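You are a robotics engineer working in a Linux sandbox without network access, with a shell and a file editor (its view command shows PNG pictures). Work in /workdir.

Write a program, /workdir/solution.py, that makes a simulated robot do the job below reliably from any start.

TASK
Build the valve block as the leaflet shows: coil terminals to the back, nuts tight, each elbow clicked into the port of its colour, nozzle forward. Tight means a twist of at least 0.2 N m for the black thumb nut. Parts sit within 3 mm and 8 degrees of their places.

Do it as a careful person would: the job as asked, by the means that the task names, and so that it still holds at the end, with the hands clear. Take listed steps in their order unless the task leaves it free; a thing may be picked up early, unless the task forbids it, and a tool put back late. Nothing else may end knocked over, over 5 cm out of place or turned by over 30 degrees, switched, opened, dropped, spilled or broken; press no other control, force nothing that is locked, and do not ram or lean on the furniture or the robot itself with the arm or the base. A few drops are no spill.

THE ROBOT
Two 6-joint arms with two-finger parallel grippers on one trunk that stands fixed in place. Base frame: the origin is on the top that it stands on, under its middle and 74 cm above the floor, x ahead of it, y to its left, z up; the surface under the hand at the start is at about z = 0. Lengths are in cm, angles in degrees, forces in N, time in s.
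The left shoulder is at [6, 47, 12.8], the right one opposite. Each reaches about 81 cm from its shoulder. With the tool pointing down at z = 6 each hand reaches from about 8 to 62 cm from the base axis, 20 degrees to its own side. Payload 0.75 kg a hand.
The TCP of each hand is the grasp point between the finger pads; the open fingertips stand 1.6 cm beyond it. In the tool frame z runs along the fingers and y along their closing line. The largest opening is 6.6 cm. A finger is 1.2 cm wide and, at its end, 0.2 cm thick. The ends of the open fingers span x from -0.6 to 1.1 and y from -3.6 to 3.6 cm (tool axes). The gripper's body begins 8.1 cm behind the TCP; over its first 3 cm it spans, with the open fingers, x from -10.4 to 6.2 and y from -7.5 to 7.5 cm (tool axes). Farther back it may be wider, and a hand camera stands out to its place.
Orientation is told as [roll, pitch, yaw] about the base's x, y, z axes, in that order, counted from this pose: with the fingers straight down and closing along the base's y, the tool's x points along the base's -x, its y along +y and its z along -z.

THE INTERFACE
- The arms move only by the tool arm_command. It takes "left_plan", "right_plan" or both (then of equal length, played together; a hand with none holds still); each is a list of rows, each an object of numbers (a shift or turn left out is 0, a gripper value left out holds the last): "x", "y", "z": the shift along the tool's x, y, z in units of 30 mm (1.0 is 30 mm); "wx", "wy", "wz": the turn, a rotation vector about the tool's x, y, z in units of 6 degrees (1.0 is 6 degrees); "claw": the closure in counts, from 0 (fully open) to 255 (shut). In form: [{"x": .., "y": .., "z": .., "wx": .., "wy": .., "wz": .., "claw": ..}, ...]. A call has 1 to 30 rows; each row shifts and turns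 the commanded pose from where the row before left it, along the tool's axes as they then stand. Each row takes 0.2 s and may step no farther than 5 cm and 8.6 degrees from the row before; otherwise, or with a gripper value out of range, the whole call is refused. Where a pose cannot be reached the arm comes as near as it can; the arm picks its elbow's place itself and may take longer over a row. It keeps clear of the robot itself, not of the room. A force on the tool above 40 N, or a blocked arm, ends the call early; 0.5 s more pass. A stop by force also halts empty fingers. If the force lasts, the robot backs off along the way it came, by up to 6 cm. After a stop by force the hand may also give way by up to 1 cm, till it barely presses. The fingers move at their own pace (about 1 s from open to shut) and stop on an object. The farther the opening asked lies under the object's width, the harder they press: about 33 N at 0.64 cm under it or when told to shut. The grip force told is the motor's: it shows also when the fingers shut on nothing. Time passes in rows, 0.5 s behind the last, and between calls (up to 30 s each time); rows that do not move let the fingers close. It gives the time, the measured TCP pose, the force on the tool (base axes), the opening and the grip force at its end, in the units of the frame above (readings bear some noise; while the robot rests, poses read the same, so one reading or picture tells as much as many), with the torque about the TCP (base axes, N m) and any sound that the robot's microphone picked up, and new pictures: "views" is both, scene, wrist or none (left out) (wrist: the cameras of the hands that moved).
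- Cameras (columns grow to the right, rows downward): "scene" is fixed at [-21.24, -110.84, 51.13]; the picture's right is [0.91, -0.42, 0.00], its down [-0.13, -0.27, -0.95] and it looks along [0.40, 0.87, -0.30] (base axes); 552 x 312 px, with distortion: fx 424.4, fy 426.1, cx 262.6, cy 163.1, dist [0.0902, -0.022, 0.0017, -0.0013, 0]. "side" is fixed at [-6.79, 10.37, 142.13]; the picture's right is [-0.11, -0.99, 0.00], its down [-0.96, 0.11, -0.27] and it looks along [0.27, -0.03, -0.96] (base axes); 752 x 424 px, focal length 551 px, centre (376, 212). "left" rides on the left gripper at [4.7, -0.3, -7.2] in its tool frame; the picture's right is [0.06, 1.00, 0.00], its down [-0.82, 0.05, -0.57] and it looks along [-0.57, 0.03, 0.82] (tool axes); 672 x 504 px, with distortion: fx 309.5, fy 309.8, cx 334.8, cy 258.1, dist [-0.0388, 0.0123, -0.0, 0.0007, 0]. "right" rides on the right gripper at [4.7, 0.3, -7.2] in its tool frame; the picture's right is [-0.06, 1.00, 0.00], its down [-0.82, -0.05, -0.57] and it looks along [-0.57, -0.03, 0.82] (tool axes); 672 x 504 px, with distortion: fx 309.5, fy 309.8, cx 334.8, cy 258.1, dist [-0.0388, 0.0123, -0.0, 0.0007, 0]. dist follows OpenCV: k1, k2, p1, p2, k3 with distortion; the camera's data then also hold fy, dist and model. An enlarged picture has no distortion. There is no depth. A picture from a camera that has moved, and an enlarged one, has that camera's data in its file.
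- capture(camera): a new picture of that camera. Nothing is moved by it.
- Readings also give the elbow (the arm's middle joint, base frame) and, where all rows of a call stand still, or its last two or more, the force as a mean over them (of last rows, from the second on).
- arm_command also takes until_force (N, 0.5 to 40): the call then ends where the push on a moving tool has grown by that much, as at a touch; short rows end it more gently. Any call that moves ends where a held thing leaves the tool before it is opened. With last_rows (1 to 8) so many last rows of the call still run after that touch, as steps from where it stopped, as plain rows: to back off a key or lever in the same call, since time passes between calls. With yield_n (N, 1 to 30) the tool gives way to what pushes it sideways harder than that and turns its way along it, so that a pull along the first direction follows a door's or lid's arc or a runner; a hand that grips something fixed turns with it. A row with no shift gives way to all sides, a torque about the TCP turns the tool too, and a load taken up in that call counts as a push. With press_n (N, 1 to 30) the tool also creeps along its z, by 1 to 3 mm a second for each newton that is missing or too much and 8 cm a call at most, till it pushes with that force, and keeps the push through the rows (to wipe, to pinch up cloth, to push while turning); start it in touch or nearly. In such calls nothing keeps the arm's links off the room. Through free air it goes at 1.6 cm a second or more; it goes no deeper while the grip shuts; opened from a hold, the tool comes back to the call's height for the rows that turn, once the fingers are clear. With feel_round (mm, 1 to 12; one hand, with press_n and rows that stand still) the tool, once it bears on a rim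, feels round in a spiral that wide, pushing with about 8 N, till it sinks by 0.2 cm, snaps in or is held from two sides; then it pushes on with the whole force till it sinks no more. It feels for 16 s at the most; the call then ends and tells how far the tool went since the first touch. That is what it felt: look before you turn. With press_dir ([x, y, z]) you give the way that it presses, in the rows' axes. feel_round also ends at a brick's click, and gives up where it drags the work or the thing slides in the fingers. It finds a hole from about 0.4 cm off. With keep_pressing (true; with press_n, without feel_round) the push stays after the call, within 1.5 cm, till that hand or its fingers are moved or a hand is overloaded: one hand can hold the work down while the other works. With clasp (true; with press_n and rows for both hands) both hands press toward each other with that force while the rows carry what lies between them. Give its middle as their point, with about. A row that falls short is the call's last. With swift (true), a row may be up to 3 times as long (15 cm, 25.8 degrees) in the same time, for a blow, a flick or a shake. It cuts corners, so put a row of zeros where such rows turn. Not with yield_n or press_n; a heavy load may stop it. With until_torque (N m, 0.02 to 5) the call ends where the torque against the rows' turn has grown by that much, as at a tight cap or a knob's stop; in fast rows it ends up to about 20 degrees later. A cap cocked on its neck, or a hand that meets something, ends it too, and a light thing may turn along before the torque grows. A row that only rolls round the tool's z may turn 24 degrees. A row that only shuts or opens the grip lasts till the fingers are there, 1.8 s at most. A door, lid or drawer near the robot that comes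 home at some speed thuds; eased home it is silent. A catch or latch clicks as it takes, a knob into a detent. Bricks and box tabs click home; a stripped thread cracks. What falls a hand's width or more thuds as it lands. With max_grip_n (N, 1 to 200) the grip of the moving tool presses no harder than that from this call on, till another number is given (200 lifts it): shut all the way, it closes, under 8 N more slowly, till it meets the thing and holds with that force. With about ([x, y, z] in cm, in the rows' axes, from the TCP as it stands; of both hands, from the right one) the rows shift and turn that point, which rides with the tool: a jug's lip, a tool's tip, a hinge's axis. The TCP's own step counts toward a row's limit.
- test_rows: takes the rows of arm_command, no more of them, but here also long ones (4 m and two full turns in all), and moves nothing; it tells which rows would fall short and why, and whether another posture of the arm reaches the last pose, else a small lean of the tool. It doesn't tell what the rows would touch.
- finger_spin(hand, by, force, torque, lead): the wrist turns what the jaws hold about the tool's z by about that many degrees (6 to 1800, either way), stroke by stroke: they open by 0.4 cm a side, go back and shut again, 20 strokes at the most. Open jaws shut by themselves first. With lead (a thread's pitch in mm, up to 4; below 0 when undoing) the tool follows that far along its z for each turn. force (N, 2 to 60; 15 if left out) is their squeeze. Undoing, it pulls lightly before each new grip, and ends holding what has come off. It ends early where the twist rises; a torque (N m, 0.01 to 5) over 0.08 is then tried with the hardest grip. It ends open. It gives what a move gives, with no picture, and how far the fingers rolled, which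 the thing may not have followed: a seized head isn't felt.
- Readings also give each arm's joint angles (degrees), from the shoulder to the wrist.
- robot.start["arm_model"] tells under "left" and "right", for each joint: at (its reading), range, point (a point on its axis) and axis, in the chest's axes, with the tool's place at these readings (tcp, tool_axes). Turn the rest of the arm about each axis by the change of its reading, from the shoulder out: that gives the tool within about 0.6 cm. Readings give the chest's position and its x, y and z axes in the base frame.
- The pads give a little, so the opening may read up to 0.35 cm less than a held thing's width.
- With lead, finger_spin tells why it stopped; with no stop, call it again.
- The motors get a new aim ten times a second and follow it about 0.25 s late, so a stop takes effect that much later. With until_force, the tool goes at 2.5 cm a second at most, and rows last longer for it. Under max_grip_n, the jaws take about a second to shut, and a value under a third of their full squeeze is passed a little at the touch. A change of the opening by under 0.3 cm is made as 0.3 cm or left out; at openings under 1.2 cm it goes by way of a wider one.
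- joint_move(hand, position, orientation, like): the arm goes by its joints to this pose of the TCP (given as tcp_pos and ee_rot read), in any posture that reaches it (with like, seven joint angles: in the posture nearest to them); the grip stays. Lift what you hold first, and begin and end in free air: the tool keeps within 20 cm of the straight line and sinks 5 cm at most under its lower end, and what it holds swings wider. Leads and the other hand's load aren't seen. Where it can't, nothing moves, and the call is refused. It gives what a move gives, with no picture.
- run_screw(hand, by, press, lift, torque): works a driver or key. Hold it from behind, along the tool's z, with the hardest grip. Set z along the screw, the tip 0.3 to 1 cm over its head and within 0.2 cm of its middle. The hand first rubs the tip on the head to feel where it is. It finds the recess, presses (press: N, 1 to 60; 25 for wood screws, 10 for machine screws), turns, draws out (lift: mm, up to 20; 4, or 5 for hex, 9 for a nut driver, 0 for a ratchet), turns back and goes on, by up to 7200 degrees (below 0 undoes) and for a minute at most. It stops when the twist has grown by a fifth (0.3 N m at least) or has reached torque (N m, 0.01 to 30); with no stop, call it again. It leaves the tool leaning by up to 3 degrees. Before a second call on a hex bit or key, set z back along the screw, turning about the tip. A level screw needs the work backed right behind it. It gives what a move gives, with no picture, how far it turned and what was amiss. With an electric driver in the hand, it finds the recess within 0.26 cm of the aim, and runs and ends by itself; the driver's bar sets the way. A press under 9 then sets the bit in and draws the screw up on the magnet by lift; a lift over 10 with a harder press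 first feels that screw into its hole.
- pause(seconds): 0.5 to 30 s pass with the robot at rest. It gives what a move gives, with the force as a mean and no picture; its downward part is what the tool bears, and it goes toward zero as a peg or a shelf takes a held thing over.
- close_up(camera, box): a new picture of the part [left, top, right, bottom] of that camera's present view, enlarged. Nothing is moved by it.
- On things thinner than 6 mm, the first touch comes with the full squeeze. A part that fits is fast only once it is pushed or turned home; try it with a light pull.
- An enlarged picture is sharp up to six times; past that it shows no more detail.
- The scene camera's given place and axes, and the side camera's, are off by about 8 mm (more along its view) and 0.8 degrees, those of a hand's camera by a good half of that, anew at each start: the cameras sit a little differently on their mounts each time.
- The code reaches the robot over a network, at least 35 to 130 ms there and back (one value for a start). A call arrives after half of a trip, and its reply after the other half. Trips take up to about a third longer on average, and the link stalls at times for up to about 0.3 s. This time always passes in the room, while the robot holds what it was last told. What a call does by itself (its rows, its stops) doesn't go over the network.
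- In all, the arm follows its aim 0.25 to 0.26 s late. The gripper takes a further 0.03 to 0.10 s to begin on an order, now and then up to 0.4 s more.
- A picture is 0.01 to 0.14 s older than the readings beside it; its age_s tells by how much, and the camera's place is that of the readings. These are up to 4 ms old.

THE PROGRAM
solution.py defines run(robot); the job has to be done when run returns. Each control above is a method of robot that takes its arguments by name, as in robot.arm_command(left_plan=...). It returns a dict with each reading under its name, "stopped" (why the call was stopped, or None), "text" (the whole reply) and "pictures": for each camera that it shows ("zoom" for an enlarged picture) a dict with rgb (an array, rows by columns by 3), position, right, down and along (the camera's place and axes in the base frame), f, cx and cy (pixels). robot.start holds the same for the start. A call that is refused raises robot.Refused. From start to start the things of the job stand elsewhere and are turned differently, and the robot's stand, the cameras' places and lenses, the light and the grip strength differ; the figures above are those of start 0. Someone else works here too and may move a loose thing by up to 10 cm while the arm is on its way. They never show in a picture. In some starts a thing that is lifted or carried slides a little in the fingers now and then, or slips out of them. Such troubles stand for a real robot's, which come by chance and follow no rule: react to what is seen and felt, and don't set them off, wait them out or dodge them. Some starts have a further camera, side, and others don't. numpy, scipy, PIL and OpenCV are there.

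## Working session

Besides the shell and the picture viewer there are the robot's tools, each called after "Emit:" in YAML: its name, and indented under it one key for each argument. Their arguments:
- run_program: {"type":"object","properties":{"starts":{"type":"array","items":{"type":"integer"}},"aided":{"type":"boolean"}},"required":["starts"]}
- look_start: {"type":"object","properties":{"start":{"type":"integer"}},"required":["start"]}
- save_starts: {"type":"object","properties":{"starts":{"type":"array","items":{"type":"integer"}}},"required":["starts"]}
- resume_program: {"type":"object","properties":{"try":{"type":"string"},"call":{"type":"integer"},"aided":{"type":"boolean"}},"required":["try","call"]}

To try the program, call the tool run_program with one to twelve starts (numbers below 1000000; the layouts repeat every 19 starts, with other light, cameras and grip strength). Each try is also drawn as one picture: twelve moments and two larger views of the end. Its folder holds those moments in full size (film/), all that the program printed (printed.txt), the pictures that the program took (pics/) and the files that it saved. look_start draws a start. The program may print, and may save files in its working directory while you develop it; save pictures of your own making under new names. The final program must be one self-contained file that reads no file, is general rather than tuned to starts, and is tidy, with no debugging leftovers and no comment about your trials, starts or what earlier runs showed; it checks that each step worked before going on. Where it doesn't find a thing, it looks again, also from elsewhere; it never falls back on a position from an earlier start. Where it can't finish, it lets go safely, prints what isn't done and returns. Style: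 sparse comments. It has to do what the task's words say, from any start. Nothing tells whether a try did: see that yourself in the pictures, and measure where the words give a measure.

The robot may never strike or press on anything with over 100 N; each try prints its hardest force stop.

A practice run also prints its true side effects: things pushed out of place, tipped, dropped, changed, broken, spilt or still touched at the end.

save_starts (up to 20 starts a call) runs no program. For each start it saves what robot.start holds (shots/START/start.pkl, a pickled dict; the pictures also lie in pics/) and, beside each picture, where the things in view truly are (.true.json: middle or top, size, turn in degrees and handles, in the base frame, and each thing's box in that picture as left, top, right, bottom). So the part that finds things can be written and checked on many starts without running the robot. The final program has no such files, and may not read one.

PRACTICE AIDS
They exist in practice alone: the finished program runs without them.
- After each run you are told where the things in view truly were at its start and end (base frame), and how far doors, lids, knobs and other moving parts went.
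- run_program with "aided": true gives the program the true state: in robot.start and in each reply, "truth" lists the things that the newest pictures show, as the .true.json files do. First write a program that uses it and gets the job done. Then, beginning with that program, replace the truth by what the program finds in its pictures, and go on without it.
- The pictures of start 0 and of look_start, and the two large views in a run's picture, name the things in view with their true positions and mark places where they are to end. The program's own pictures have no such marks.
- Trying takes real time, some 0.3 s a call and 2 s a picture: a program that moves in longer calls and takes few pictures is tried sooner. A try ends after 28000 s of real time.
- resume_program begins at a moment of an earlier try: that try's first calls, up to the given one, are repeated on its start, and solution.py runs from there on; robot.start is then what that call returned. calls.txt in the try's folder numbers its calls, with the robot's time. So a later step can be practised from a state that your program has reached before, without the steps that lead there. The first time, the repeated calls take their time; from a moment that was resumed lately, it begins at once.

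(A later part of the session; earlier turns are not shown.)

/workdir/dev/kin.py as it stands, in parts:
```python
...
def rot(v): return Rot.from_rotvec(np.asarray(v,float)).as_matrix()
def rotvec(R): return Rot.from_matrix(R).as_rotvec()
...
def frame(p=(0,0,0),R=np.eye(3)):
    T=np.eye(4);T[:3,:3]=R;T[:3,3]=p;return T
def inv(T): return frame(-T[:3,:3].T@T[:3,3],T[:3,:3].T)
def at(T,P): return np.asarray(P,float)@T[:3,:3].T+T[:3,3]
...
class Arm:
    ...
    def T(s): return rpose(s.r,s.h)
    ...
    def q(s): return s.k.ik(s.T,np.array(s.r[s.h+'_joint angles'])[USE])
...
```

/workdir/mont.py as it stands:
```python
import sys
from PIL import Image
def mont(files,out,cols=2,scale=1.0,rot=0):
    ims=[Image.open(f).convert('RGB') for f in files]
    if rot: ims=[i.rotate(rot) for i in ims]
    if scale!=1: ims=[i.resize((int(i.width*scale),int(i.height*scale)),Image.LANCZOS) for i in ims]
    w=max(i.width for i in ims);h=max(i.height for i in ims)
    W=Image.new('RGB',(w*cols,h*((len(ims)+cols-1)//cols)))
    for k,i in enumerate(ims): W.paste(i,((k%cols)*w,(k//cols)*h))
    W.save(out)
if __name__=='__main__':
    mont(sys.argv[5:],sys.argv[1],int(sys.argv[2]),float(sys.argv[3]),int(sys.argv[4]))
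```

Emit:
run_program:
  starts: [1]

```text
start 1: the program ran to its end; ended at 92 s after 109 calls; force stops 0; side effects: none; picture: runs/006_start1/film.png
truly, at the start (base frame, cm): valve plunger middle [26.5, 33.8, 1.4], turned -108.0 degrees; valve coil middle [25.3, 18.4, 1.4], turned -55.0 degrees; valve plunger middle [30.5, 39.3, 1.4], turned 126.0 degrees; valve coil middle [31.3, 15.9, 1.4], turned -78.0 degrees; valve plunger middle [15.7, 8.2, 1.4], turned 39.0 degrees; valve coil middle [23.6, 27.7, 1.4], turned 110.0 degrees; valve plunger middle [21.3, 22.9, 1.4], turned 137.0 degrees; valve coil middle [12.1, 33.2, 1.4], turned 133.0 degrees; clamp bar middle [21.4, -1.9, 0.5], turned -97.0 degrees; red hose elbow middle [50.0, -24.5, 0.8], turned -163.0 degrees; yellow hose elbow middle [28.2, -18.5, 0.8], turned 64.0 degrees; green hose elbow middle [29.3, -39.4, 0.8], turned 141.0 degrees; blue hose elbow middle [46.0, -31.2, 0.8], turned 111.0 degrees; black thumb nut middle [31.2, -26.2, 0.8], turned -132.0 degrees; black thumb nut middle [23.0, -22.1, 0.8], turned -179.0 degrees; air manifold middle [31.4, 0.0, 4.6], turned -90.0 degrees
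truly, at the end (base frame, cm): valve plunger middle [26.5, 33.8, 1.4], turned -108.0 degrees; valve coil middle [25.3, 18.4, 1.4], turned -55.0 degrees; valve plunger middle [30.5, 39.3, 1.4], turned 126.0 degrees; valve coil middle [31.3, 15.9, 1.4], turned -78.0 degrees; valve plunger middle [15.7, 8.2, 1.4], turned 39.0 degrees; valve coil middle [23.6, 27.7, 1.4], turned 110.0 degrees; valve plunger middle [21.3, 22.9, 1.4], turned 137.0 degrees; valve coil middle [12.1, 33.2, 1.4], turned 133.0 degrees; clamp bar middle [21.4, -1.9, 0.5], turned -97.0 degrees; red hose elbow middle [50.0, -24.5, 0.8], turned -163.0 degrees; yellow hose elbow middle [28.2, -18.5, 0.8], turned 64.0 degrees; green hose elbow middle [29.3, -39.4, 0.8], turned 141.0 degrees; blue hose elbow middle [46.0, -31.2, 0.8], turned 111.0 degrees; black thumb nut middle [31.2, -26.2, 0.8], turned -132.0 degrees; black thumb nut middle [23.0, -22.1, 0.8], turned -179.0 degrees; hex bolt middle [51.5, -51.7, 0.9], turned -89.0 degrees
```

```bash
cd /workdir; R=$(ls -d runs/* | tail -1); python3 mont.py /tmp/a.png 3 0.75 180 $(ls $R/pics/*left.png | sed -n 2,13p); ls $R/pics | head -20
```

```text
000_left.json
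000_left.png
000_right.json
000_right.png
000_scene.json
000_scene.png
000_side.json
000_side.png
005_left.json
005_left.png
006_zoom.json
006_zoom.png
009_left.json
009_left.png
010_zoom.json
010_zoom.png
013_left.json
013_left.png
014_zoom.json
014_zoom.png
```

View /tmp/a.png

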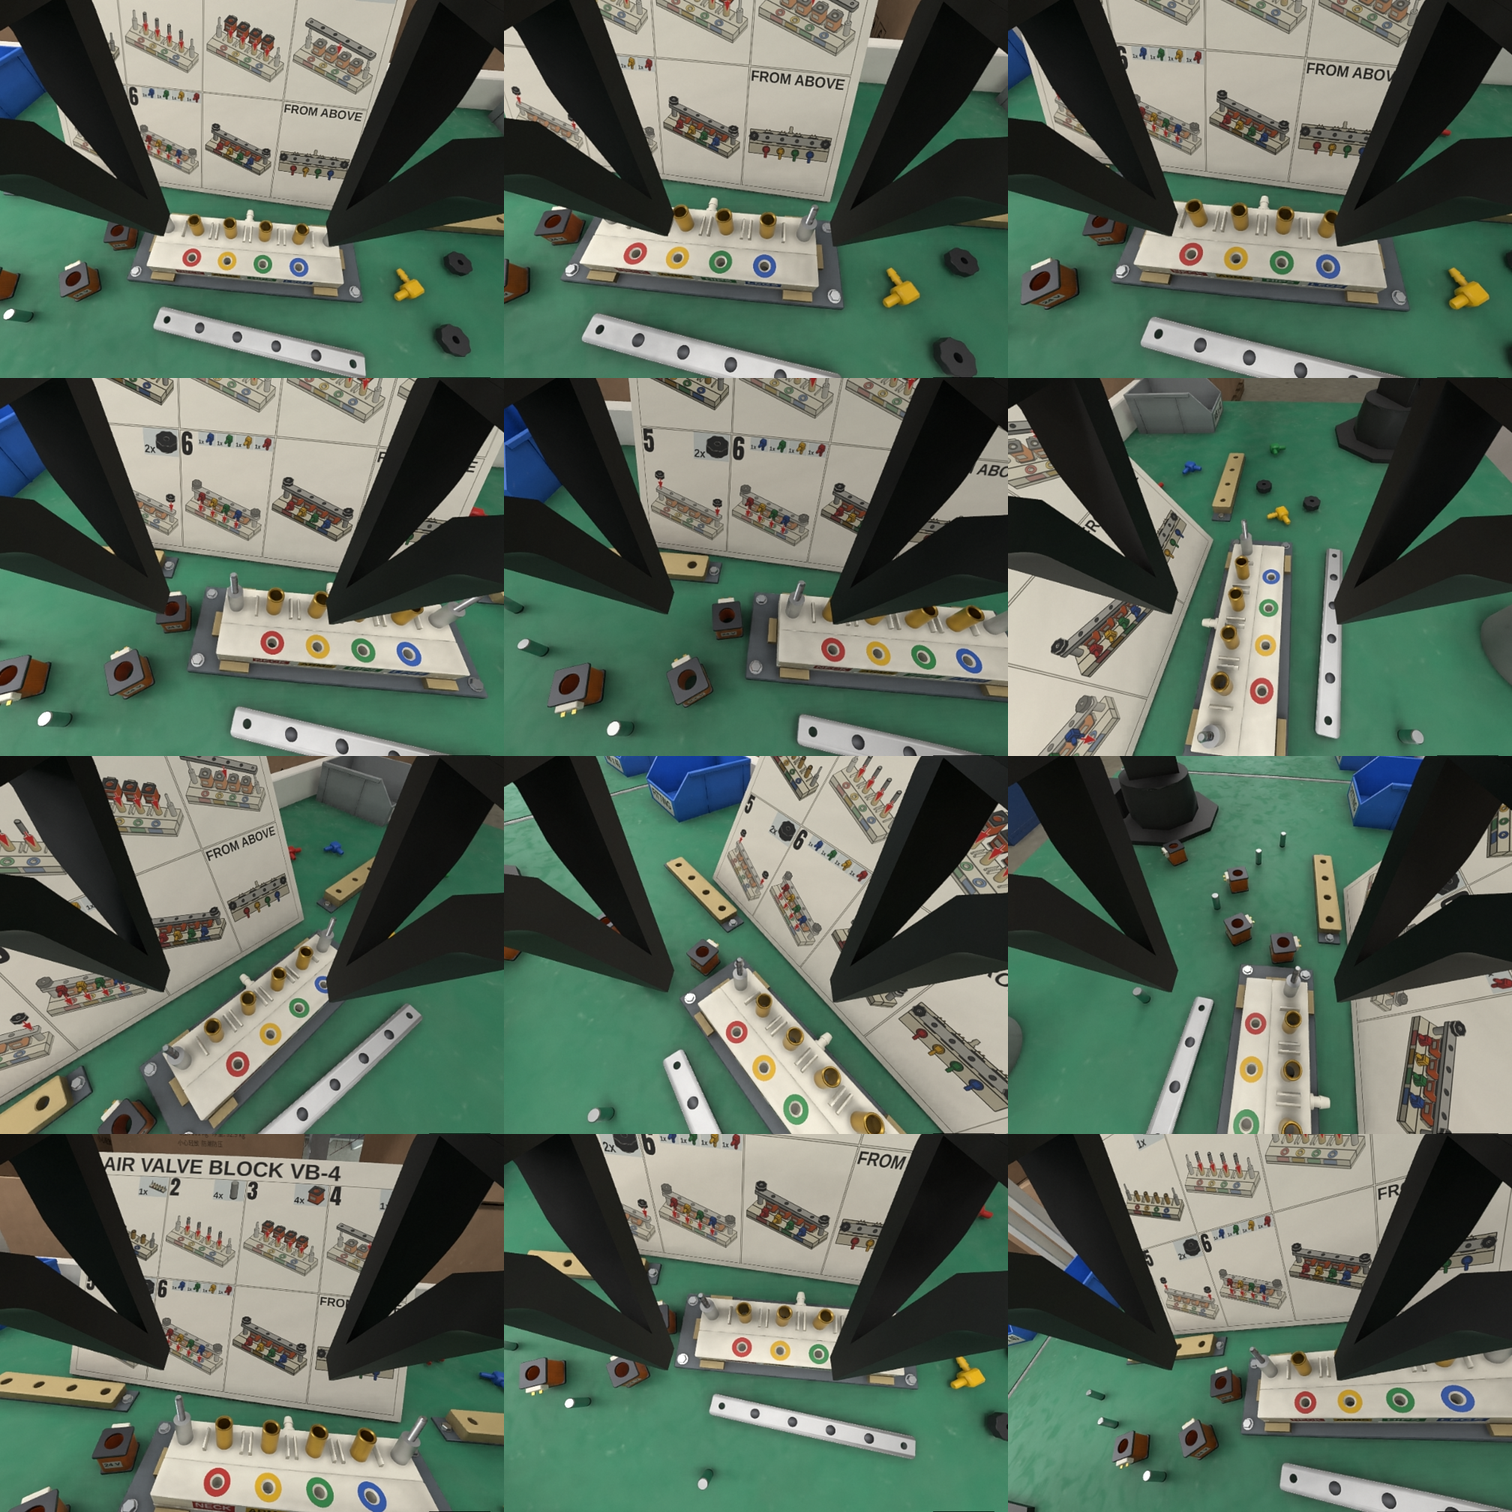

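```bash
cd /workdir; R=runs/006_start1; python3 mont.py /tmp/a.png 2 1 180 $(ls $R/pics/*zoom.png | sed -n '3p;4p;6p;9p;10p;7p')
```

```text
(no output)
```

View /tmp/a.png

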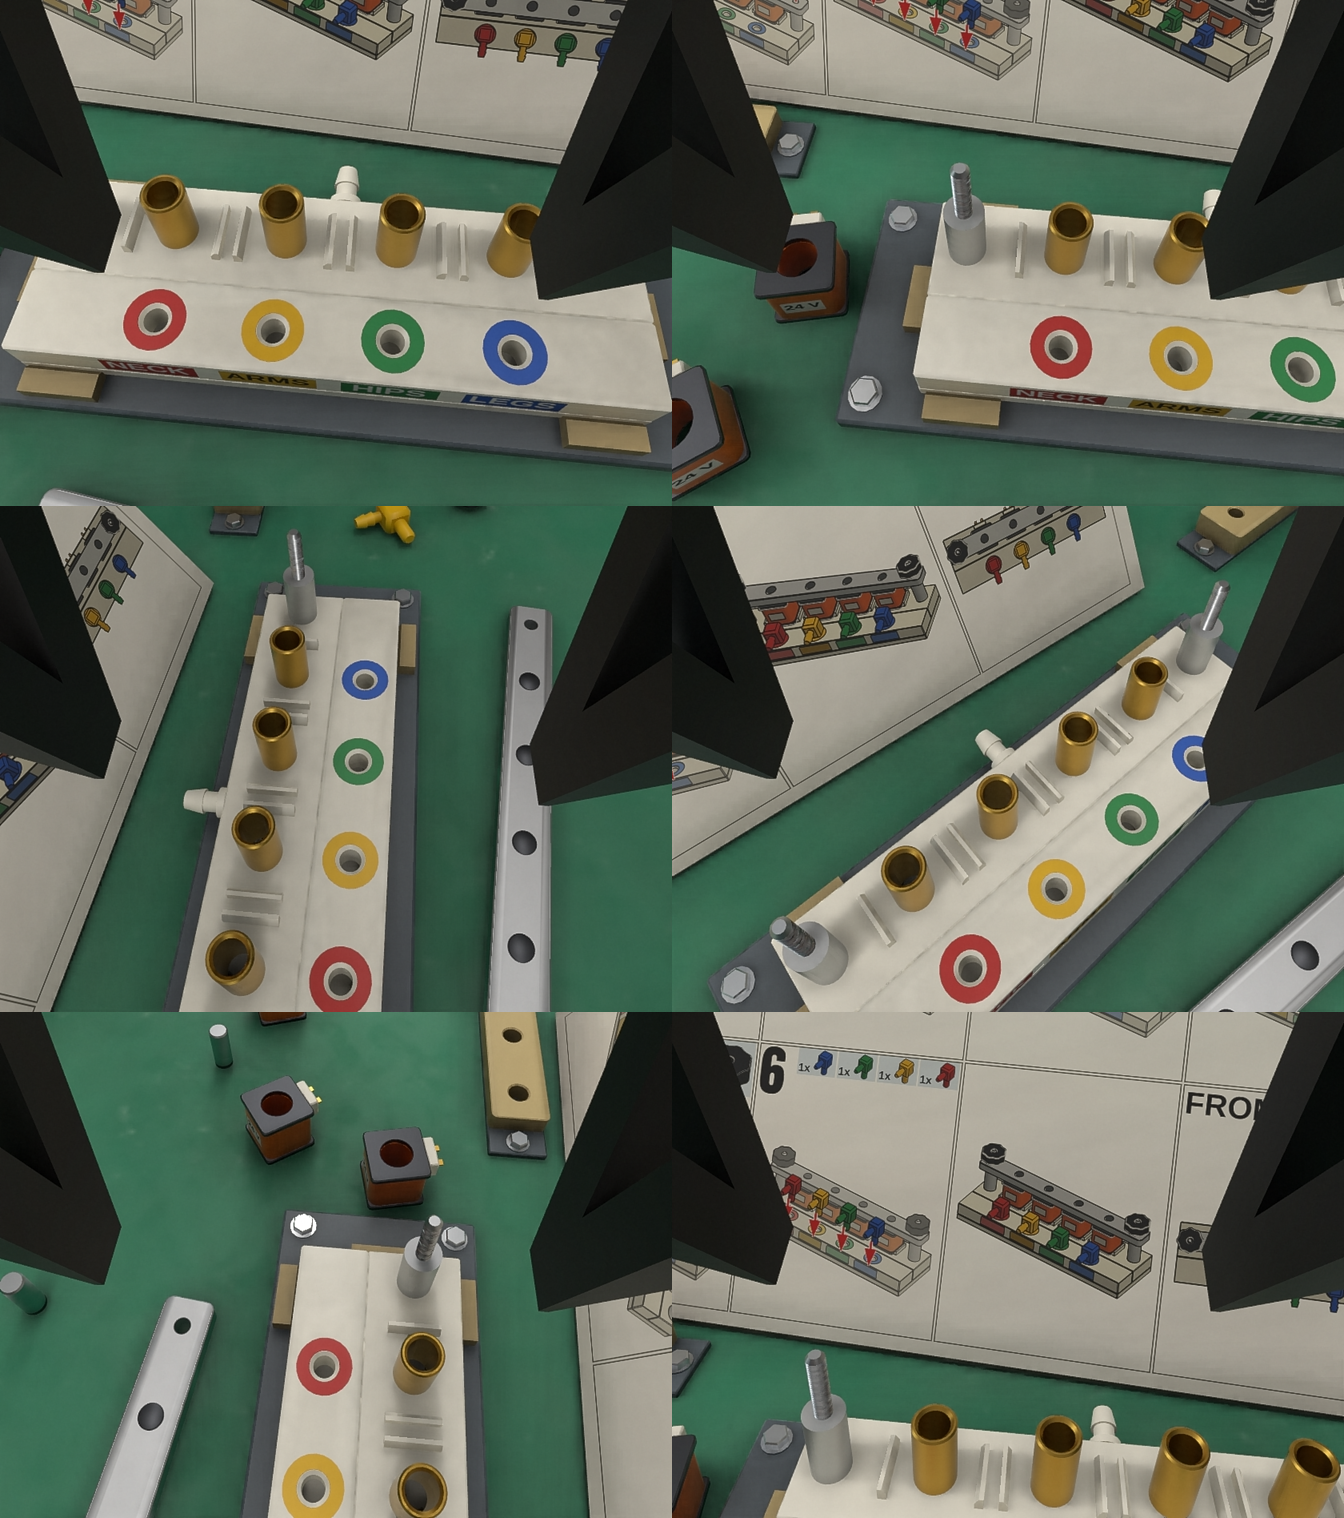

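```bash
cd /workdir/dev; cat > vis0.py <<'E'
from kin import *
class View:
    def __init__(s,pic):
        s.rgb=pic['rgb'];s.f=pic['f'];s.c=np.array([pic['cx'],pic['cy']])
        if 'dist' in pic:
            K=np.array([[pic['f'],0,pic['cx']],[0,pic['fy'],pic['cy']],[0,0,1]]);K2=K.copy();K2[1,1]=s.f
            s.rgb=cv2.undistort(s.rgb,K,pic['dist'],None,K2)
        s.T=frame(pic['position'],Rot.from_matrix(np.c_[pic['right'],pic['down'],pic['along']]).as_matrix())
        s.img=cv2.GaussianBlur(s.rgb.astype(np.float32),(0,0),.7)
    def px(s,P): return P[...,:2]/P[...,2:]*s.f+s.c
    def ray(s,uv): 
        uv=np.asarray(uv,float);return np.concatenate([(uv-s.c)/s.f,np.ones(uv.shape[:-1]+(1,))],-1)
    def sample(s,uv):
        return cv2.remap(s.img,uv[...,0].astype(np.float32),uv[...,1].astype(np.float32),cv2.INTER_LINEAR,borderMode=cv2.BORDER_REPLICATE)
def circle(c,r,n=40,a0=0,a1=360):
    a=np.radians(a0+(a1-a0)*(np.arange(n)+.5)/n);u=np.c_[np.cos(a),np.sin(a),0*a]
    return np.asarray(c,float)+r*u,np.c_[-u[:,1],u[:,0],0*a]
def seg(a,b,n=10):
    a=np.asarray(a,float);b=np.asarray(b,float);t=(np.arange(n)+.5)/n
    return a+t[:,None]*(b-a),np.tile((b-a)/np.linalg.norm(b-a),(n,1))
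def sides(c,r,z0,z1,eye,n=8):
    d=eye[:2]-c[:2];L=np.linalg.norm(d);a=np.arctan2(d[1],d[0]);b=np.arccos(min(r/L,1))
    out=[]
    for g in(a+b,a-b):
        p=c[:2]+r*np.array([np.cos(g),np.sin(g)]);out.append(seg([*p,z0],[*p,z1],n))
    return out
def search(v,M,P,Tn,rng,thr=3):
    Pc=at(M,P);uv=v.px(Pc);t=v.px(at(M,P+.01*Tn))-uv;t/=np.linalg.norm(t,axis=1)[:,None]+1e-12
    n=np.c_[t[:,1],-t[:,0]];s=np.arange(-rng-1,rng+1.01,.5)
    pr=sum(v.sample(uv[:,None]+s[None,:,None]*n[:,None]+k*t[:,None]) for k in(-1,0,1))/3
    g=np.linalg.norm(pr[:,2:]-pr[:,:-2],axis=2);s=s[1:-1]
    i=1+np.argmax((g*np.exp(-.5*(s/rng)**2))[:,1:-1],1);k=np.arange(len(i))
    a,b,c=g[k,i-1],g[k,i],g[k,i+1];off=s[i]+.5*np.clip((a-c)/(2*(a-2*b+c)-1e-9),-1,1)
    h,w=v.rgb.shape[:2]
    ok=(b>thr)&(b>=a)&(b>=c)&(uv[:,0]>3)&(uv[:,0]<w-4)&(uv[:,1]>3)&(uv[:,1]<h-4)&(Pc[:,2]>1)&(pr.max(2).min(1)>v.dark)
    return uv+off[:,None]*n,n,ok
View.dark=45
def nudge(M,d): return M@frame(d[:3],rot(d[3:]))
def draw(v,M,P,ok=None,k=2,img=None,col=(255,0,255)):
    im=cv2.resize(v.rgb,None,fx=k,fy=k,interpolation=cv2.INTER_CUBIC) if img is None else img
    for i,u in enumerate(v.px(at(M,P))):
        if np.abs(u).max()<5000: cv2.circle(im,tuple(np.round(((u+.5)*k-.5)*16).astype(int)),16,col if ok is None or ok[i] else (0,255,255),-1,cv2.LINE_AA,4)
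    return im
E
cat > ba1.py <<'E'
from vis0 import *
from scipy.optimize import least_squares
from PIL import Image
np.set_printoptions(precision=3,suppress=True,linewidth=200)
L=[l for l in pickle.load(open('../runs/006_start1/log.pkl','rb'))]
par=dict(top=3.0,px=-2.45,pitch=4.0,ro=1.05,ri=.58,tx=.65,tr=.7,th=2.6,sy=9.6,sr=.7,sh=2.8,ur=.3,x0=-4.15,x1=2.45,hl=10.8)
def model(p,eye,lev=9):
    E=[]
    for i in range(4):
        y=(1.5-i)*p['pitch']
        E+= [circle([p['px'],y,p['top']],p['ro']),circle([p['px'],y,p['top']],p['ri'],20)]
        if lev>0:
            c=np.array([p['tx'],y]);a=np.degrees(np.arctan2(*(eye[:2]-c)[::-1]))
            E+=sides(c,p['tr'],p['top']+.1,p['top']+p['th']-.1,eye)+[circle([*c,p['top']],p['tr'],10,a-70,a+70),circle([*c,p['top']+p['th']],p['tr']-.04,12,a+110,a+250)]
    if lev>1:
        for y in(-p['sy'],p['sy']):
            c=np.array([p['tx'],y]);E+=sides(c,p['sr'],p['top']+.3,p['top']+p['sh']-.2,eye)+sides(c,p['ur'],7.0,8.2,eye)
    return np.vstack([e[0] for e in E]),np.vstack([e[1] for e in E])
def rings(v):
    hsv=cv2.cvtColor(v.rgb,cv2.COLOR_RGB2HSV);m=((hsv[...,1]>95)&(hsv[...,2]>60)).astype(np.uint8)
    cs,hi=cv2.findContours(m,cv2.RETR_CCOMP,cv2.CHAIN_APPROX_NONE);out={}
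    for c,h in zip(cs,hi[0]):
        if h[3]<0 and h[2]>=0 and len(c)>40:
            e=cv2.fitEllipse(c);A=np.pi*e[1][0]*e[1][1]/4
            if abs(cv2.contourArea(c)/A-1)<.03 and e[1][0]/e[1][1]>.6:
                u=np.array(e[0]);hu=np.median(hsv[c[:,0,1],c[:,0,0],0]);k=0 if hu<12 or hu>160 else 1 if hu<40 else 2 if hu<90 else 3
                out[k]=(u,e[1][1])
    return out
def fit(v,M,p,lev,rngs,M0=None,w=30):
    for rng in rngs:
        P,Tn=model(p,inv(M)[:3,3],lev);q,n,ok=search(v,M,P,Tn,rng)
        def f(d):
            N=nudge(M,d);return np.r_[((v.px(at(N,P[ok]))-q[ok])*n[ok]).sum(1),w*rotvec(M0[:3,:3].T@N[:3,:3]) if M0 is not None else []]
        r=least_squares(f,np.zeros(6),loss='cauchy',f_scale=max(.3,rng/5));M=nudge(M,r.x)
    return M,np.median(np.abs(r.fun)),ok.sum()
if __name__=='__main__':
  V=[]
  for l in L:
    v=View(l['pic']);rg=rings(v)
    M0=inv(v.T)@frame([31.4,0,0])
    if len(rg)<2: print('skip');continue
    def f(d):
        N=nudge(M0,d);return np.r_[np.concatenate([v.px(at(N,[par['px'],(1.5-k)*4,par['top']]))-u for k,(u,_) in rg.items()]),d[3:]*10,d[:3]*.3]
    M=nudge(M0,least_squares(f,np.zeros(6)).x)
    M,e,n=fit(v,M,par,0,[5,3,3,2],M0)
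    print(l['h'],l['tag'],l['z'],len(rg),e,n,(v.T@M)[:3,3],np.degrees(rotvec((v.T@M)[:3,:3])))
    V.append((l,v,M))
  pickle.dump([(l,M) for l,v,M in V],open('ba1.pkl','wb'))
  ims=[draw(v,M,model(par,inv(M)[:3,3])[0],k=1)[::-1,::-1] for l,v,M in V if l['z']==2][1:7]
  Image.fromarray(np.vstack([np.hstack(ims[i:i+2]) for i in(0,2,4)])).save('/tmp/a.png')
E
python3 ba1.py
```

```text
left hi 1 4 0.09061643462591892 215 [30.527  1.131 -0.04 ] [ 1.318  3.839 -1.478]
left hi 2 4 0.1356571833039868 214 [30.608  1.157  0.027] [ 1.446  2.682 -1.431]
left lo 1 4 0.10187428151728121 210 [30.709  1.203  0.09 ] [ 1.563  2.69  -1.398]
left lo 2 3 0.1385280159873571 201 [30.76   1.228  0.145] [ 1.714  1.976 -1.32 ]
left lo 1 4 0.0991269558368646 212 [30.636  0.999  0.007] [ 1.449  2.967 -1.374]
left lo 2 4 0.15788281590178918 220 [30.689  1.011  0.067] [ 1.424  2.214 -1.402]
left lo 1 4 0.10499890451887045 199 [30.395  0.949 -0.245] [ 0.984  2.218 -1.517]
left lo 2 3 0.15254628301913067 163 [30.407  0.978 -0.187] [ 1.073  2.08  -1.488]
left lo 1 3 0.10377533172717407 204 [30.252  0.835 -0.445] [ 0.758  1.864 -1.553]
skip
left yaw 1 4 0.4030591669434209 57 [32.196  2.449  7.711] [-58.972  -5.835  -4.334]
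left yaw 2 4 0.4296622525276855 27 [31.871  2.453  8.673] [-61.976  -1.629  -7.451]
left yaw 1 3 0.08113588856302709 188 [30.583  1.361 -0.205] [ 0.652  4.522 -1.587]
left yaw 2 3 0.1438949176281289 205 [30.701  1.381 -0.089] [ 0.901  2.719 -1.526]
left yaw 1 3 0.344564989439597 54 [29.098  3.858 20.029] [82.618 -0.31  13.376]
left yaw 2 2 0.16832217695502089 102 [30.412  0.746 -0.154] [ 1.797  3.182 -1.41 ]
left yaw 1 2 0.13545090808074867 133 [30.89   0.35   0.123] [ 0.606 -0.232 -1.471]
left yaw 2 2 0.4400859843485662 40 [34.708  0.97   7.452] [-16.944   0.543  38.917]
left tilt 1 4 0.11691930055554059 190 [30.92   1.36  -0.382] [ 1.775  2.003 -0.553]
skip
left tilt 1 3 0.08150484828494758 153 [30.201  0.756  0.123] [ 0.387  5.428 -1.96 ]
left tilt 2 3 0.1404716596921824 167 [30.322  0.771  0.227] [ 0.399  3.529 -2.013]
left tilt 1 4 0.10873702428351328 217 [30.243  1.036  0.159] [ 1.287  4.296 -0.998]
left tilt 2 2 0.1403553283751128 114 [30.342  1.053  0.22 ] [ 1.366  2.824 -1.044]
left tilt 1 4 0.09418396337513363 200 [30.424  0.682 -0.395] [ 0.74   2.772 -1.988]
left tilt 2 4 0.1361731059562034 213 [30.499  0.711 -0.315] [ 0.843  1.556 -1.972]
right hi 1 4 0.13185105765632954 199 [31.121 -0.329 -0.631] [ 0.046  3.928 -1.031]
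right hi 2 4 0.11701035539836313 208 [31.248 -0.313 -0.515] [ 0.05   1.84  -1.005]
right lo 1 3 0.1273150793241613 202 [31.369 -0.354 -0.474] [ 0.245  0.379 -0.806]
right lo 2 2 0.16960567287721795 103 [31.383 -0.318 -0.433] [ 0.683  0.269 -0.68 ]
right lo 1 4 0.11099441565005297 193 [31.231 -0.337 -0.518] [ 0.182  1.469 -0.828]
right lo 2 3 0.18903553152156927 157 [31.279 -0.328 -0.464] [ 0.195  0.798 -0.827]
right lo 1 4 0.12186130104533102 200 [31.152 -0.286 -0.551] [-0.083  1.445 -0.992]
right lo 2 3 0.17159627514918221 150 [31.201 -0.278 -0.498] [-0.198  0.76  -1.007]
right lo 1 4 0.12289658771127429 198 [31.106 -0.302 -0.538] [-0.204  1.195 -1.081]
right lo 2 3 0.17452820870411 159 [31.144 -0.29  -0.49 ] [-0.239  0.712 -1.079]
right yaw 1 3 0.11622157192358704 142 [31.075 -0.076 -0.326] [-0.216 -3.58  -0.922]
right yaw 2 2 0.16596657090838998 109 [30.949 -0.144 -0.542] [-0.933 -1.228 -0.792]
right yaw 1 3 0.14918337905387524 138 [30.907 -0.286 -0.618] [-0.186  2.88  -0.965]
right yaw 2 2 0.2017593857234061 104 [31.074 -0.335 -0.603] [-0.885  0.044 -0.966]
right yaw 1 3 0.07189820202422037 136 [31.459 -0.116 -0.571] [ 0.649  1.143 -0.848]
right yaw 2 2 0.20778607866298177 140 [31.473 -0.114 -0.52 ] [ 0.397  0.826 -0.865]
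right yaw 1 3 1.347594598666376e-10 0 [59.467 -4.137 18.315] [ 0. -0. -0.]
right yaw 2 3 0.29972632064766547 28 [33.347 -4.452 15.646] [97.56  -1.117 -0.277]
right tilt 1 3 0.12654578499160998 196 [31.346 -0.175 -0.345] [ 0.534  0.849 -0.45 ]
skip
right tilt 1 3 0.28835001686964806 41 [32.491 -0.595  6.012] [ 35.989  -7.689 -19.952]
right tilt 2 2 0.1723580437154485 177 [31.091 -0.432 -0.623] [-0.314  2.329 -1.075]
right tilt 1 4 0.11315049165187652 206 [31.13  -0.18  -0.697] [ 0.217  2.007 -0.784]
right tilt 2 4 0.15623712083308094 207 [31.199 -0.187 -0.616] [ 0.078  0.916 -0.83 ]
right tilt 1 4 0.11916829000774218 188 [31.341 -0.39  -0.315] [ 0.085  1.839 -0.814]
right tilt 2 2 0.16478410550244332 113 [31.475 -0.428 -0.341] [-0.491  0.088 -0.963]
```

View /tmp/a.png

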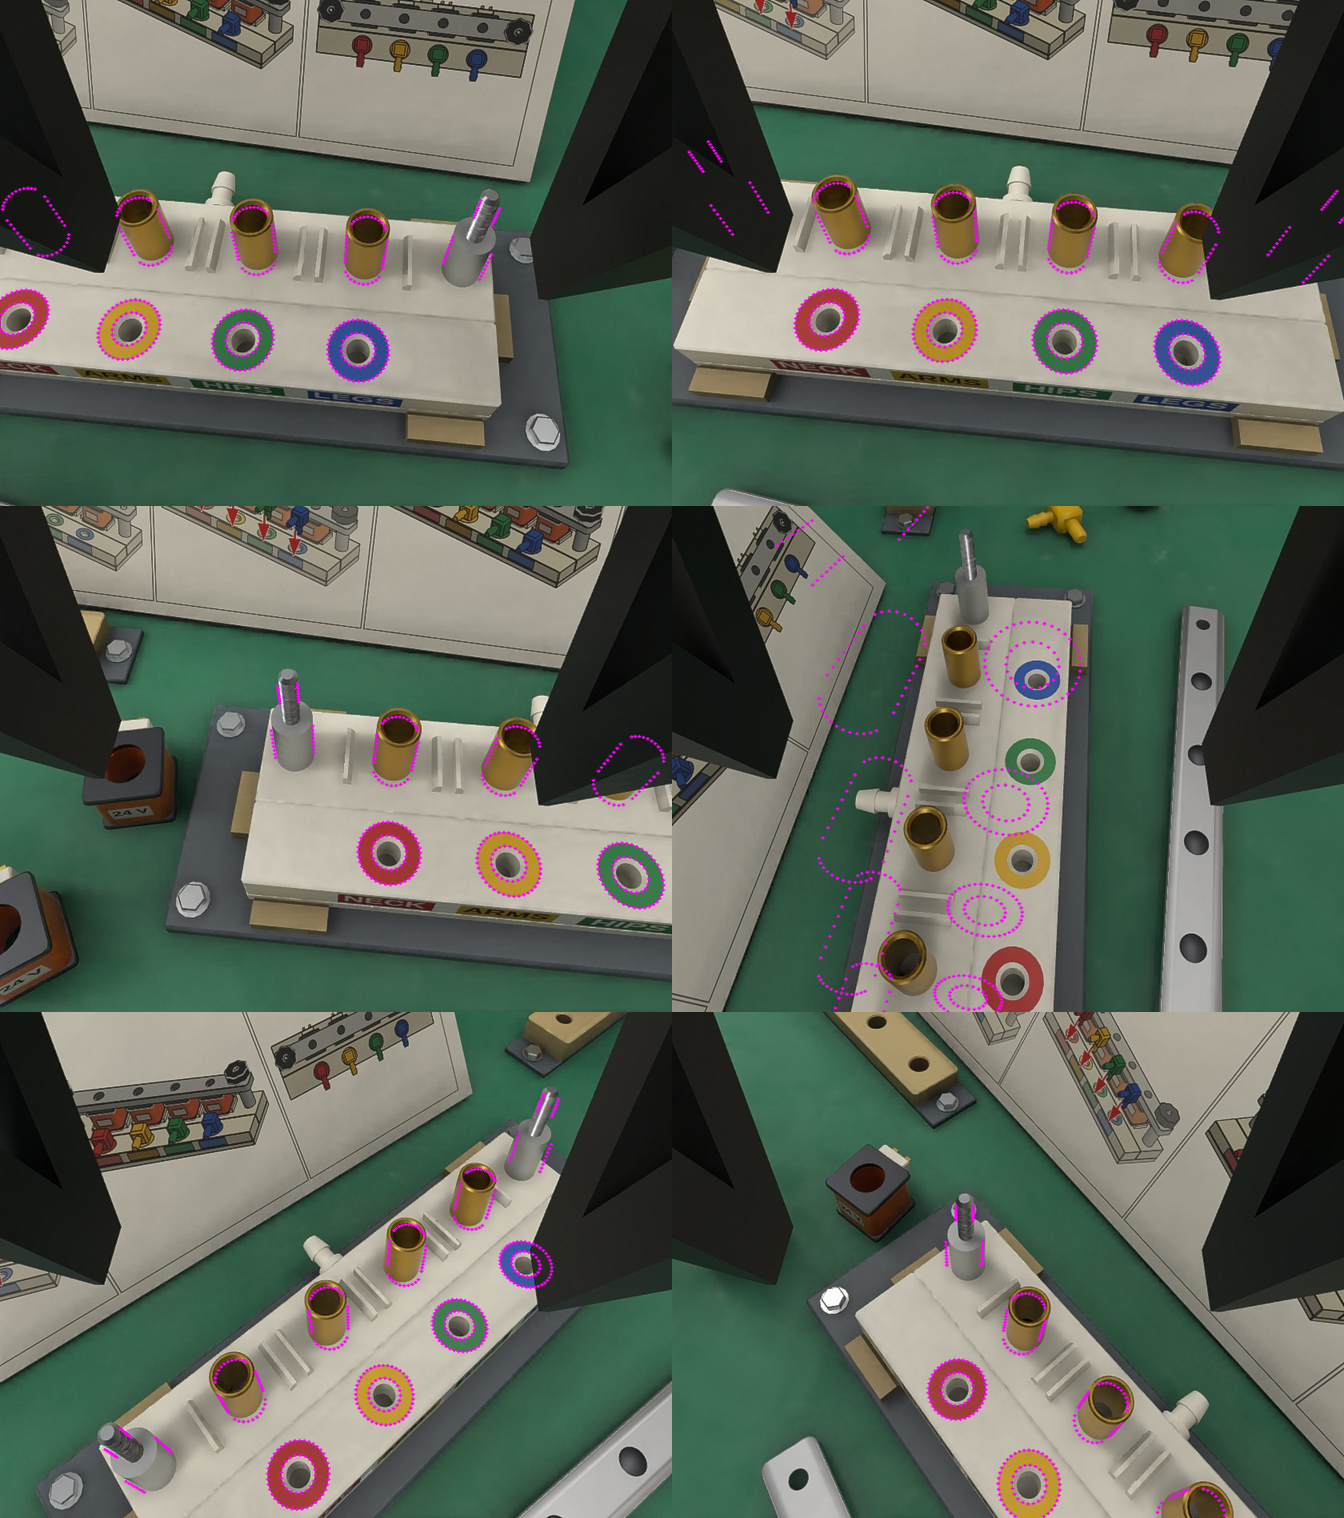

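```bash
cd /workdir/dev; cat > ba2.py <<'E'
from ba1 import *
import ba1
from scipy.sparse import lil_matrix
par.update(tx=.75,th=2.6,tr=.725,ut=.22,tt=.68,x1=2.45,px=-2.45)
def model(p,eye,lev=9):
    E=[];top=p['top']
    for i in range(4):
        y=(1.5-i)*p['pitch']
        E+= [circle([p['px'],y,top],p['ro']),circle([p['px'],y,top],p['ri'],20)]
        if lev>0:
            c=np.array([p['tx'],y]);a=np.degrees(np.arctan2(*(eye[:2]-c)[::-1]))
            E+=sides(c,p['tr'],top+.1,top+p['th']-.2,eye)+[circle([*c,top],p['tr'],10,a-70,a+70),circle([*c,top+p['th']],p['tt'],12,a+110,a+250)]
    if lev>1:
        for y in(-p['sy'],p['sy']):
            c=np.array([p['tx'],y]);a=np.degrees(np.arctan2(*(eye[:2]-c)[::-1]))
            E+=sides(c,p['sr'],top+.3,top+p['sh']-.2,eye)+sides(c,p['ur'],7.0,8.1,eye)+[circle([*c,8.4],p['ut'],6,a+120,a+240),circle([*c,top+p['sh']],p['sr']-.03,5,a+90,a+140),circle([*c,top+p['sh']],p['sr']-.03,5,a-140,a-90)]
    if lev>2:
        E+=[seg([p['x0'],-10.5,top-.02],[p['x0'],10.5,top-.02],40),seg([p['x1'],-10.5,top-.02],[p['x1'],10.5,top-.02],40)]+[seg([-4,s*p['hl'],top-.02],[2.3,s*p['hl'],top-.02],14) for s in(-1,1)]
    return np.vstack([e[0] for e in E]),np.vstack([e[1] for e in E])
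ba1.model=model
V=[]
for l in L:
    v=View(l['pic']);M0=inv(v.T)@frame([31.4,0,0])
    Mg=inv(v.T)@(frame([30.6,1,0],rot(np.radians([1.3,2.3,-1.4]))) if l['h']=='left' else frame([31.2,-.3,-.5],rot(np.radians([0,1,-.9]))))
    rg={k:u for k,u in rings(v).items() if np.linalg.norm(v.px(at(Mg,[par['px'],(1.5-k)*4,par['top']]))-u[0])<20*l['z']}
    if len(rg)<2: continue
    def f(d):
        N=nudge(Mg,d);return np.r_[np.concatenate([v.px(at(N,[par['px'],(1.5-k)*4,par['top']]))-u for k,(u,_) in rg.items()]),d[3:]*100,d[:3]*.3]
    M=nudge(Mg,least_squares(f,np.zeros(6)).x)
    M,e,n=fit(v,M,par,0,[5,3],Mg,100);M,e,n=fit(v,M,par,1,[5,4,3,2],Mg,10)
    V.append([l,v,M])
def ba(V,par,free,model,lev,rngs,fs=.4):
  for rng in rngs:
    C=[search(v,M,*model(par,inv(M)[:3,3],lev),rng) for l,v,M in V]
    def f(x):
        p=dict(par,**dict(zip(free,x[6*len(V):])));out=[]
        for i,((l,v,M),(q,n,ok)) in enumerate(zip(V,C)):
            N=nudge(M,x[6*i:6*i+6]);P=model(p,inv(M)[:3,3],lev)[0]
            out.append(((v.px(at(N,P[ok]))-q[ok])*n[ok]).sum(1))
        return np.concatenate(out)
    S=lil_matrix((sum(c[2].sum() for c in C),6*len(V)+len(free)));k=0
    for i,c in enumerate(C): S[k:k+c[2].sum(),6*i:6*i+6]=1;k+=c[2].sum()
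    S[:,6*len(V):]=1
    x=np.r_[np.zeros(6*len(V)),[par[k] for k in free]]
    from scipy.optimize._numdiff import approx_derivative
    for it in range(4):
        r=f(x);J=approx_derivative(f,x,method='2-point',sparsity=S).toarray();w=1/(1+(r/max(fs,rng/5))**2)
        x=x-np.linalg.solve(J.T@(J*w[:,None])+1e-3*np.eye(len(x)),J.T@(w*r))
    par.update(zip(free,x[6*len(V):]))
    for i,a in enumerate(V): a[2]=nudge(a[2],x[6*i:6*i+6])
    print(rng,np.median(np.abs(r)),{k:round(float(par[k]),3) for k in free})
ba(V,par,['ro','ri','tx','tr','th','tt'],model,1,[5,3,3])
ba(V,par,['ro','ri','tx','tr','th','tt','sy','sr','ur','sh','top','x0','x1','hl'],model,3,[7,5,3,3,2])
for l,v,M in V: print(l['h'],l['tag'],l['z'],(v.T@M)[:3,3],np.degrees(rotvec((v.T@M)[:3,:3])))
pickle.dump([(l,M) for l,v,M in V],open('ba2.pkl','wb'))
ims=[draw(v,M,model(par,inv(M)[:3,3])[0],k=1)[::-1,::-1] for l,v,M in V if l['z']==2][1:7]
Image.fromarray(np.vstack([np.hstack(ims[i:i+2]) for i in(0,2)])).save('/tmp/a.png')
E
time python3 ba2.py
```

```text
5 0.13927747095541218 {'ro': 1.041, 'ri': 0.56, 'tx': 0.857, 'tr': 0.733, 'th': 2.362, 'tt': 0.737}
3 0.10209609522452875 {'ro': 1.041, 'ri': 0.564, 'tx': 0.857, 'tr': 0.737, 'th': 2.232, 'tt': 0.799}
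3 0.09822362815690472 {'ro': 1.041, 'ri': 0.564, 'tx': 0.857, 'tr': 0.737, 'th': 2.162, 'tt': 0.843}
7 0.22961275926585584 {'ro': 1.041, 'ri': 0.55, 'tx': 0.851, 'tr': 0.733, 'th': 2.348, 'tt': 0.797, 'sy': 9.605, 'sr': 0.705, 'ur': 0.274, 'sh': 2.797, 'top': 3.066, 'x0': -4.067, 'x1': 2.715, 'hl': 10.777}
5 0.17944653793765225 {'ro': 1.041, 'ri': 0.557, 'tx': 0.852, 'tr': 0.733, 'th': 2.482, 'tt': 0.78, 'sy': 9.606, 'sr': 0.705, 'ur': 0.278, 'sh': 2.8, 'top': 3.061, 'x0': -4.041, 'x1': 2.73, 'hl': 10.781}
3 0.12863944030965163 {'ro': 1.041, 'ri': 0.564, 'tx': 0.855, 'tr': 0.735, 'th': 2.492, 'tt': 0.788, 'sy': 9.603, 'sr': 0.703, 'ur': 0.288, 'sh': 2.805, 'top': 3.05, 'x0': -4.051, 'x1': 2.731, 'hl': 10.783}
3 0.12230649100753418 {'ro': 1.041, 'ri': 0.564, 'tx': 0.855, 'tr': 0.735, 'th': 2.539, 'tt': 0.779, 'sy': 9.602, 'sr': 0.703, 'ur': 0.293, 'sh': 2.805, 'top': 3.048, 'x0': -4.06, 'x1': 2.731, 'hl': 10.784}
2 0.10629553069421488 {'ro': 1.041, 'ri': 0.565, 'tx': 0.857, 'tr': 0.736, 'th': 2.622, 'tt': 0.76, 'sy': 9.602, 'sr': 0.702, 'ur': 0.298, 'sh': 2.807, 'top': 3.046, 'x0': -4.065, 'x1': 2.731, 'hl': 10.785}
left hi 1 [30.676  1.134  0.031] [ 1.441  1.112 -1.461]
left hi 2 [30.682  1.152  0.061] [ 1.387  1.152 -1.452]
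left lo 1 [30.785  1.18   0.147] [ 1.319  1.091 -1.484]
left lo 2 [30.8    1.202  0.159] [ 1.377  1.057 -1.463]
left lo 1 [30.723  0.997  0.052] [ 1.453  1.238 -1.4  ]
left lo 2 [30.739  1.008  0.07 ] [ 1.372  1.168 -1.42 ]
left lo 1 [30.424  0.994 -0.174] [ 1.379  1.272 -1.394]
left lo 2 [30.434  1.003 -0.162] [ 1.317  1.302 -1.426]
left lo 1 [30.259  0.928 -0.329] [ 1.236  1.089 -1.468]
left yaw 1 [31.14   1.452 -0.037] [ 1.563  1.523 -1.504]
left yaw 2 [31.169  1.436 -0.003] [ 1.435  1.305 -1.471]
left yaw 1 [30.751  1.419 -0.051] [ 1.515  1.265 -1.438]
left yaw 2 [30.763  1.421 -0.021] [ 1.43   1.415 -1.431]
left yaw 1 [30.519  0.692 -0.058] [ 1.37   1.058 -1.477]
left yaw 2 [30.504  0.707 -0.008] [ 1.345  1.221 -1.469]
left yaw 1 [30.823  0.411 -0.063] [ 1.611  0.959 -1.526]
left tilt 1 [30.97   1.373 -0.365] [ 1.91   0.926 -0.484]
left tilt 1 [30.438  0.769  0.263] [ 0.744  0.909 -1.945]
left tilt 2 [30.436  0.787  0.297] [ 0.691  1.327 -1.975]
left tilt 1 [30.386  1.03   0.23 ] [ 1.288  1.59  -1.043]
left tilt 2 [30.383  1.029  0.288] [ 1.119  1.657 -1.13 ]
left tilt 1 [30.51   0.724 -0.273] [ 1.215  0.796 -1.878]
left tilt 2 [30.526  0.74  -0.283] [ 1.171  0.803 -1.879]
right hi 1 [31.355 -0.334 -0.462] [ 0.024 -0.457 -1.059]
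right hi 2 [31.351 -0.314 -0.438] [ 0.056 -0.306 -1.011]
right lo 1 [31.405 -0.39  -0.424] [-0.029 -0.608 -0.858]
right lo 2 [31.404 -0.384 -0.42 ] [-0.113 -0.395 -0.89 ]
right lo 1 [31.338 -0.352 -0.454] [-0.019 -0.671 -0.881]
right lo 2 [31.336 -0.342 -0.439] [ 0.001 -0.453 -0.879]
right lo 1 [31.245 -0.275 -0.488] [ 0.082 -0.448 -0.967]
right lo 2 [31.256 -0.269 -0.462] [-0.053 -0.514 -0.99 ]
right lo 1 [31.183 -0.278 -0.474] [ 0.082 -0.43  -1.002]
right lo 2 [31.199 -0.273 -0.449] [-0.028 -0.579 -1.04 ]
right yaw 1 [30.948 -0.062 -0.453] [-0.027 -0.847 -0.936]
right yaw 2 [30.957 -0.07  -0.425] [-0.046 -0.799 -0.946]
right yaw 1 [31.086 -0.272 -0.456] [ 0.025 -0.603 -0.959]
right yaw 2 [31.102 -0.264 -0.445] [-0.016 -0.609 -0.942]
right yaw 1 [31.539 -0.175 -0.49 ] [-0.209 -0.523 -0.924]
right yaw 2 [31.527 -0.16  -0.459] [-0.195 -0.342 -0.937]
right yaw 1 [31.604  0.073 -0.493] [-0.297 -0.638 -0.964]
right yaw 2 [31.586  0.086 -0.471] [-0.229 -0.533 -0.955]
right tilt 1 [31.39  -0.184 -0.324] [ 0.454 -0.216 -0.502]
right tilt 1 [31.216 -0.447 -0.558] [-0.368 -0.451 -1.065]
right tilt 2 [31.23  -0.441 -0.532] [-0.454 -0.392 -1.052]
right tilt 1 [31.224 -0.205 -0.616] [-0.043  0.065 -0.857]
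right tilt 2 [31.241 -0.202 -0.594] [-0.095 -0.033 -0.86 ]
right tilt 1 [31.474 -0.399 -0.248] [-0.044 -0.698 -0.834]
right tilt 2 [31.496 -0.384 -0.243] [ 0.025 -0.824 -0.856]
real	0m54.052s
user	0m57.141s
sys	0m1.077s
```

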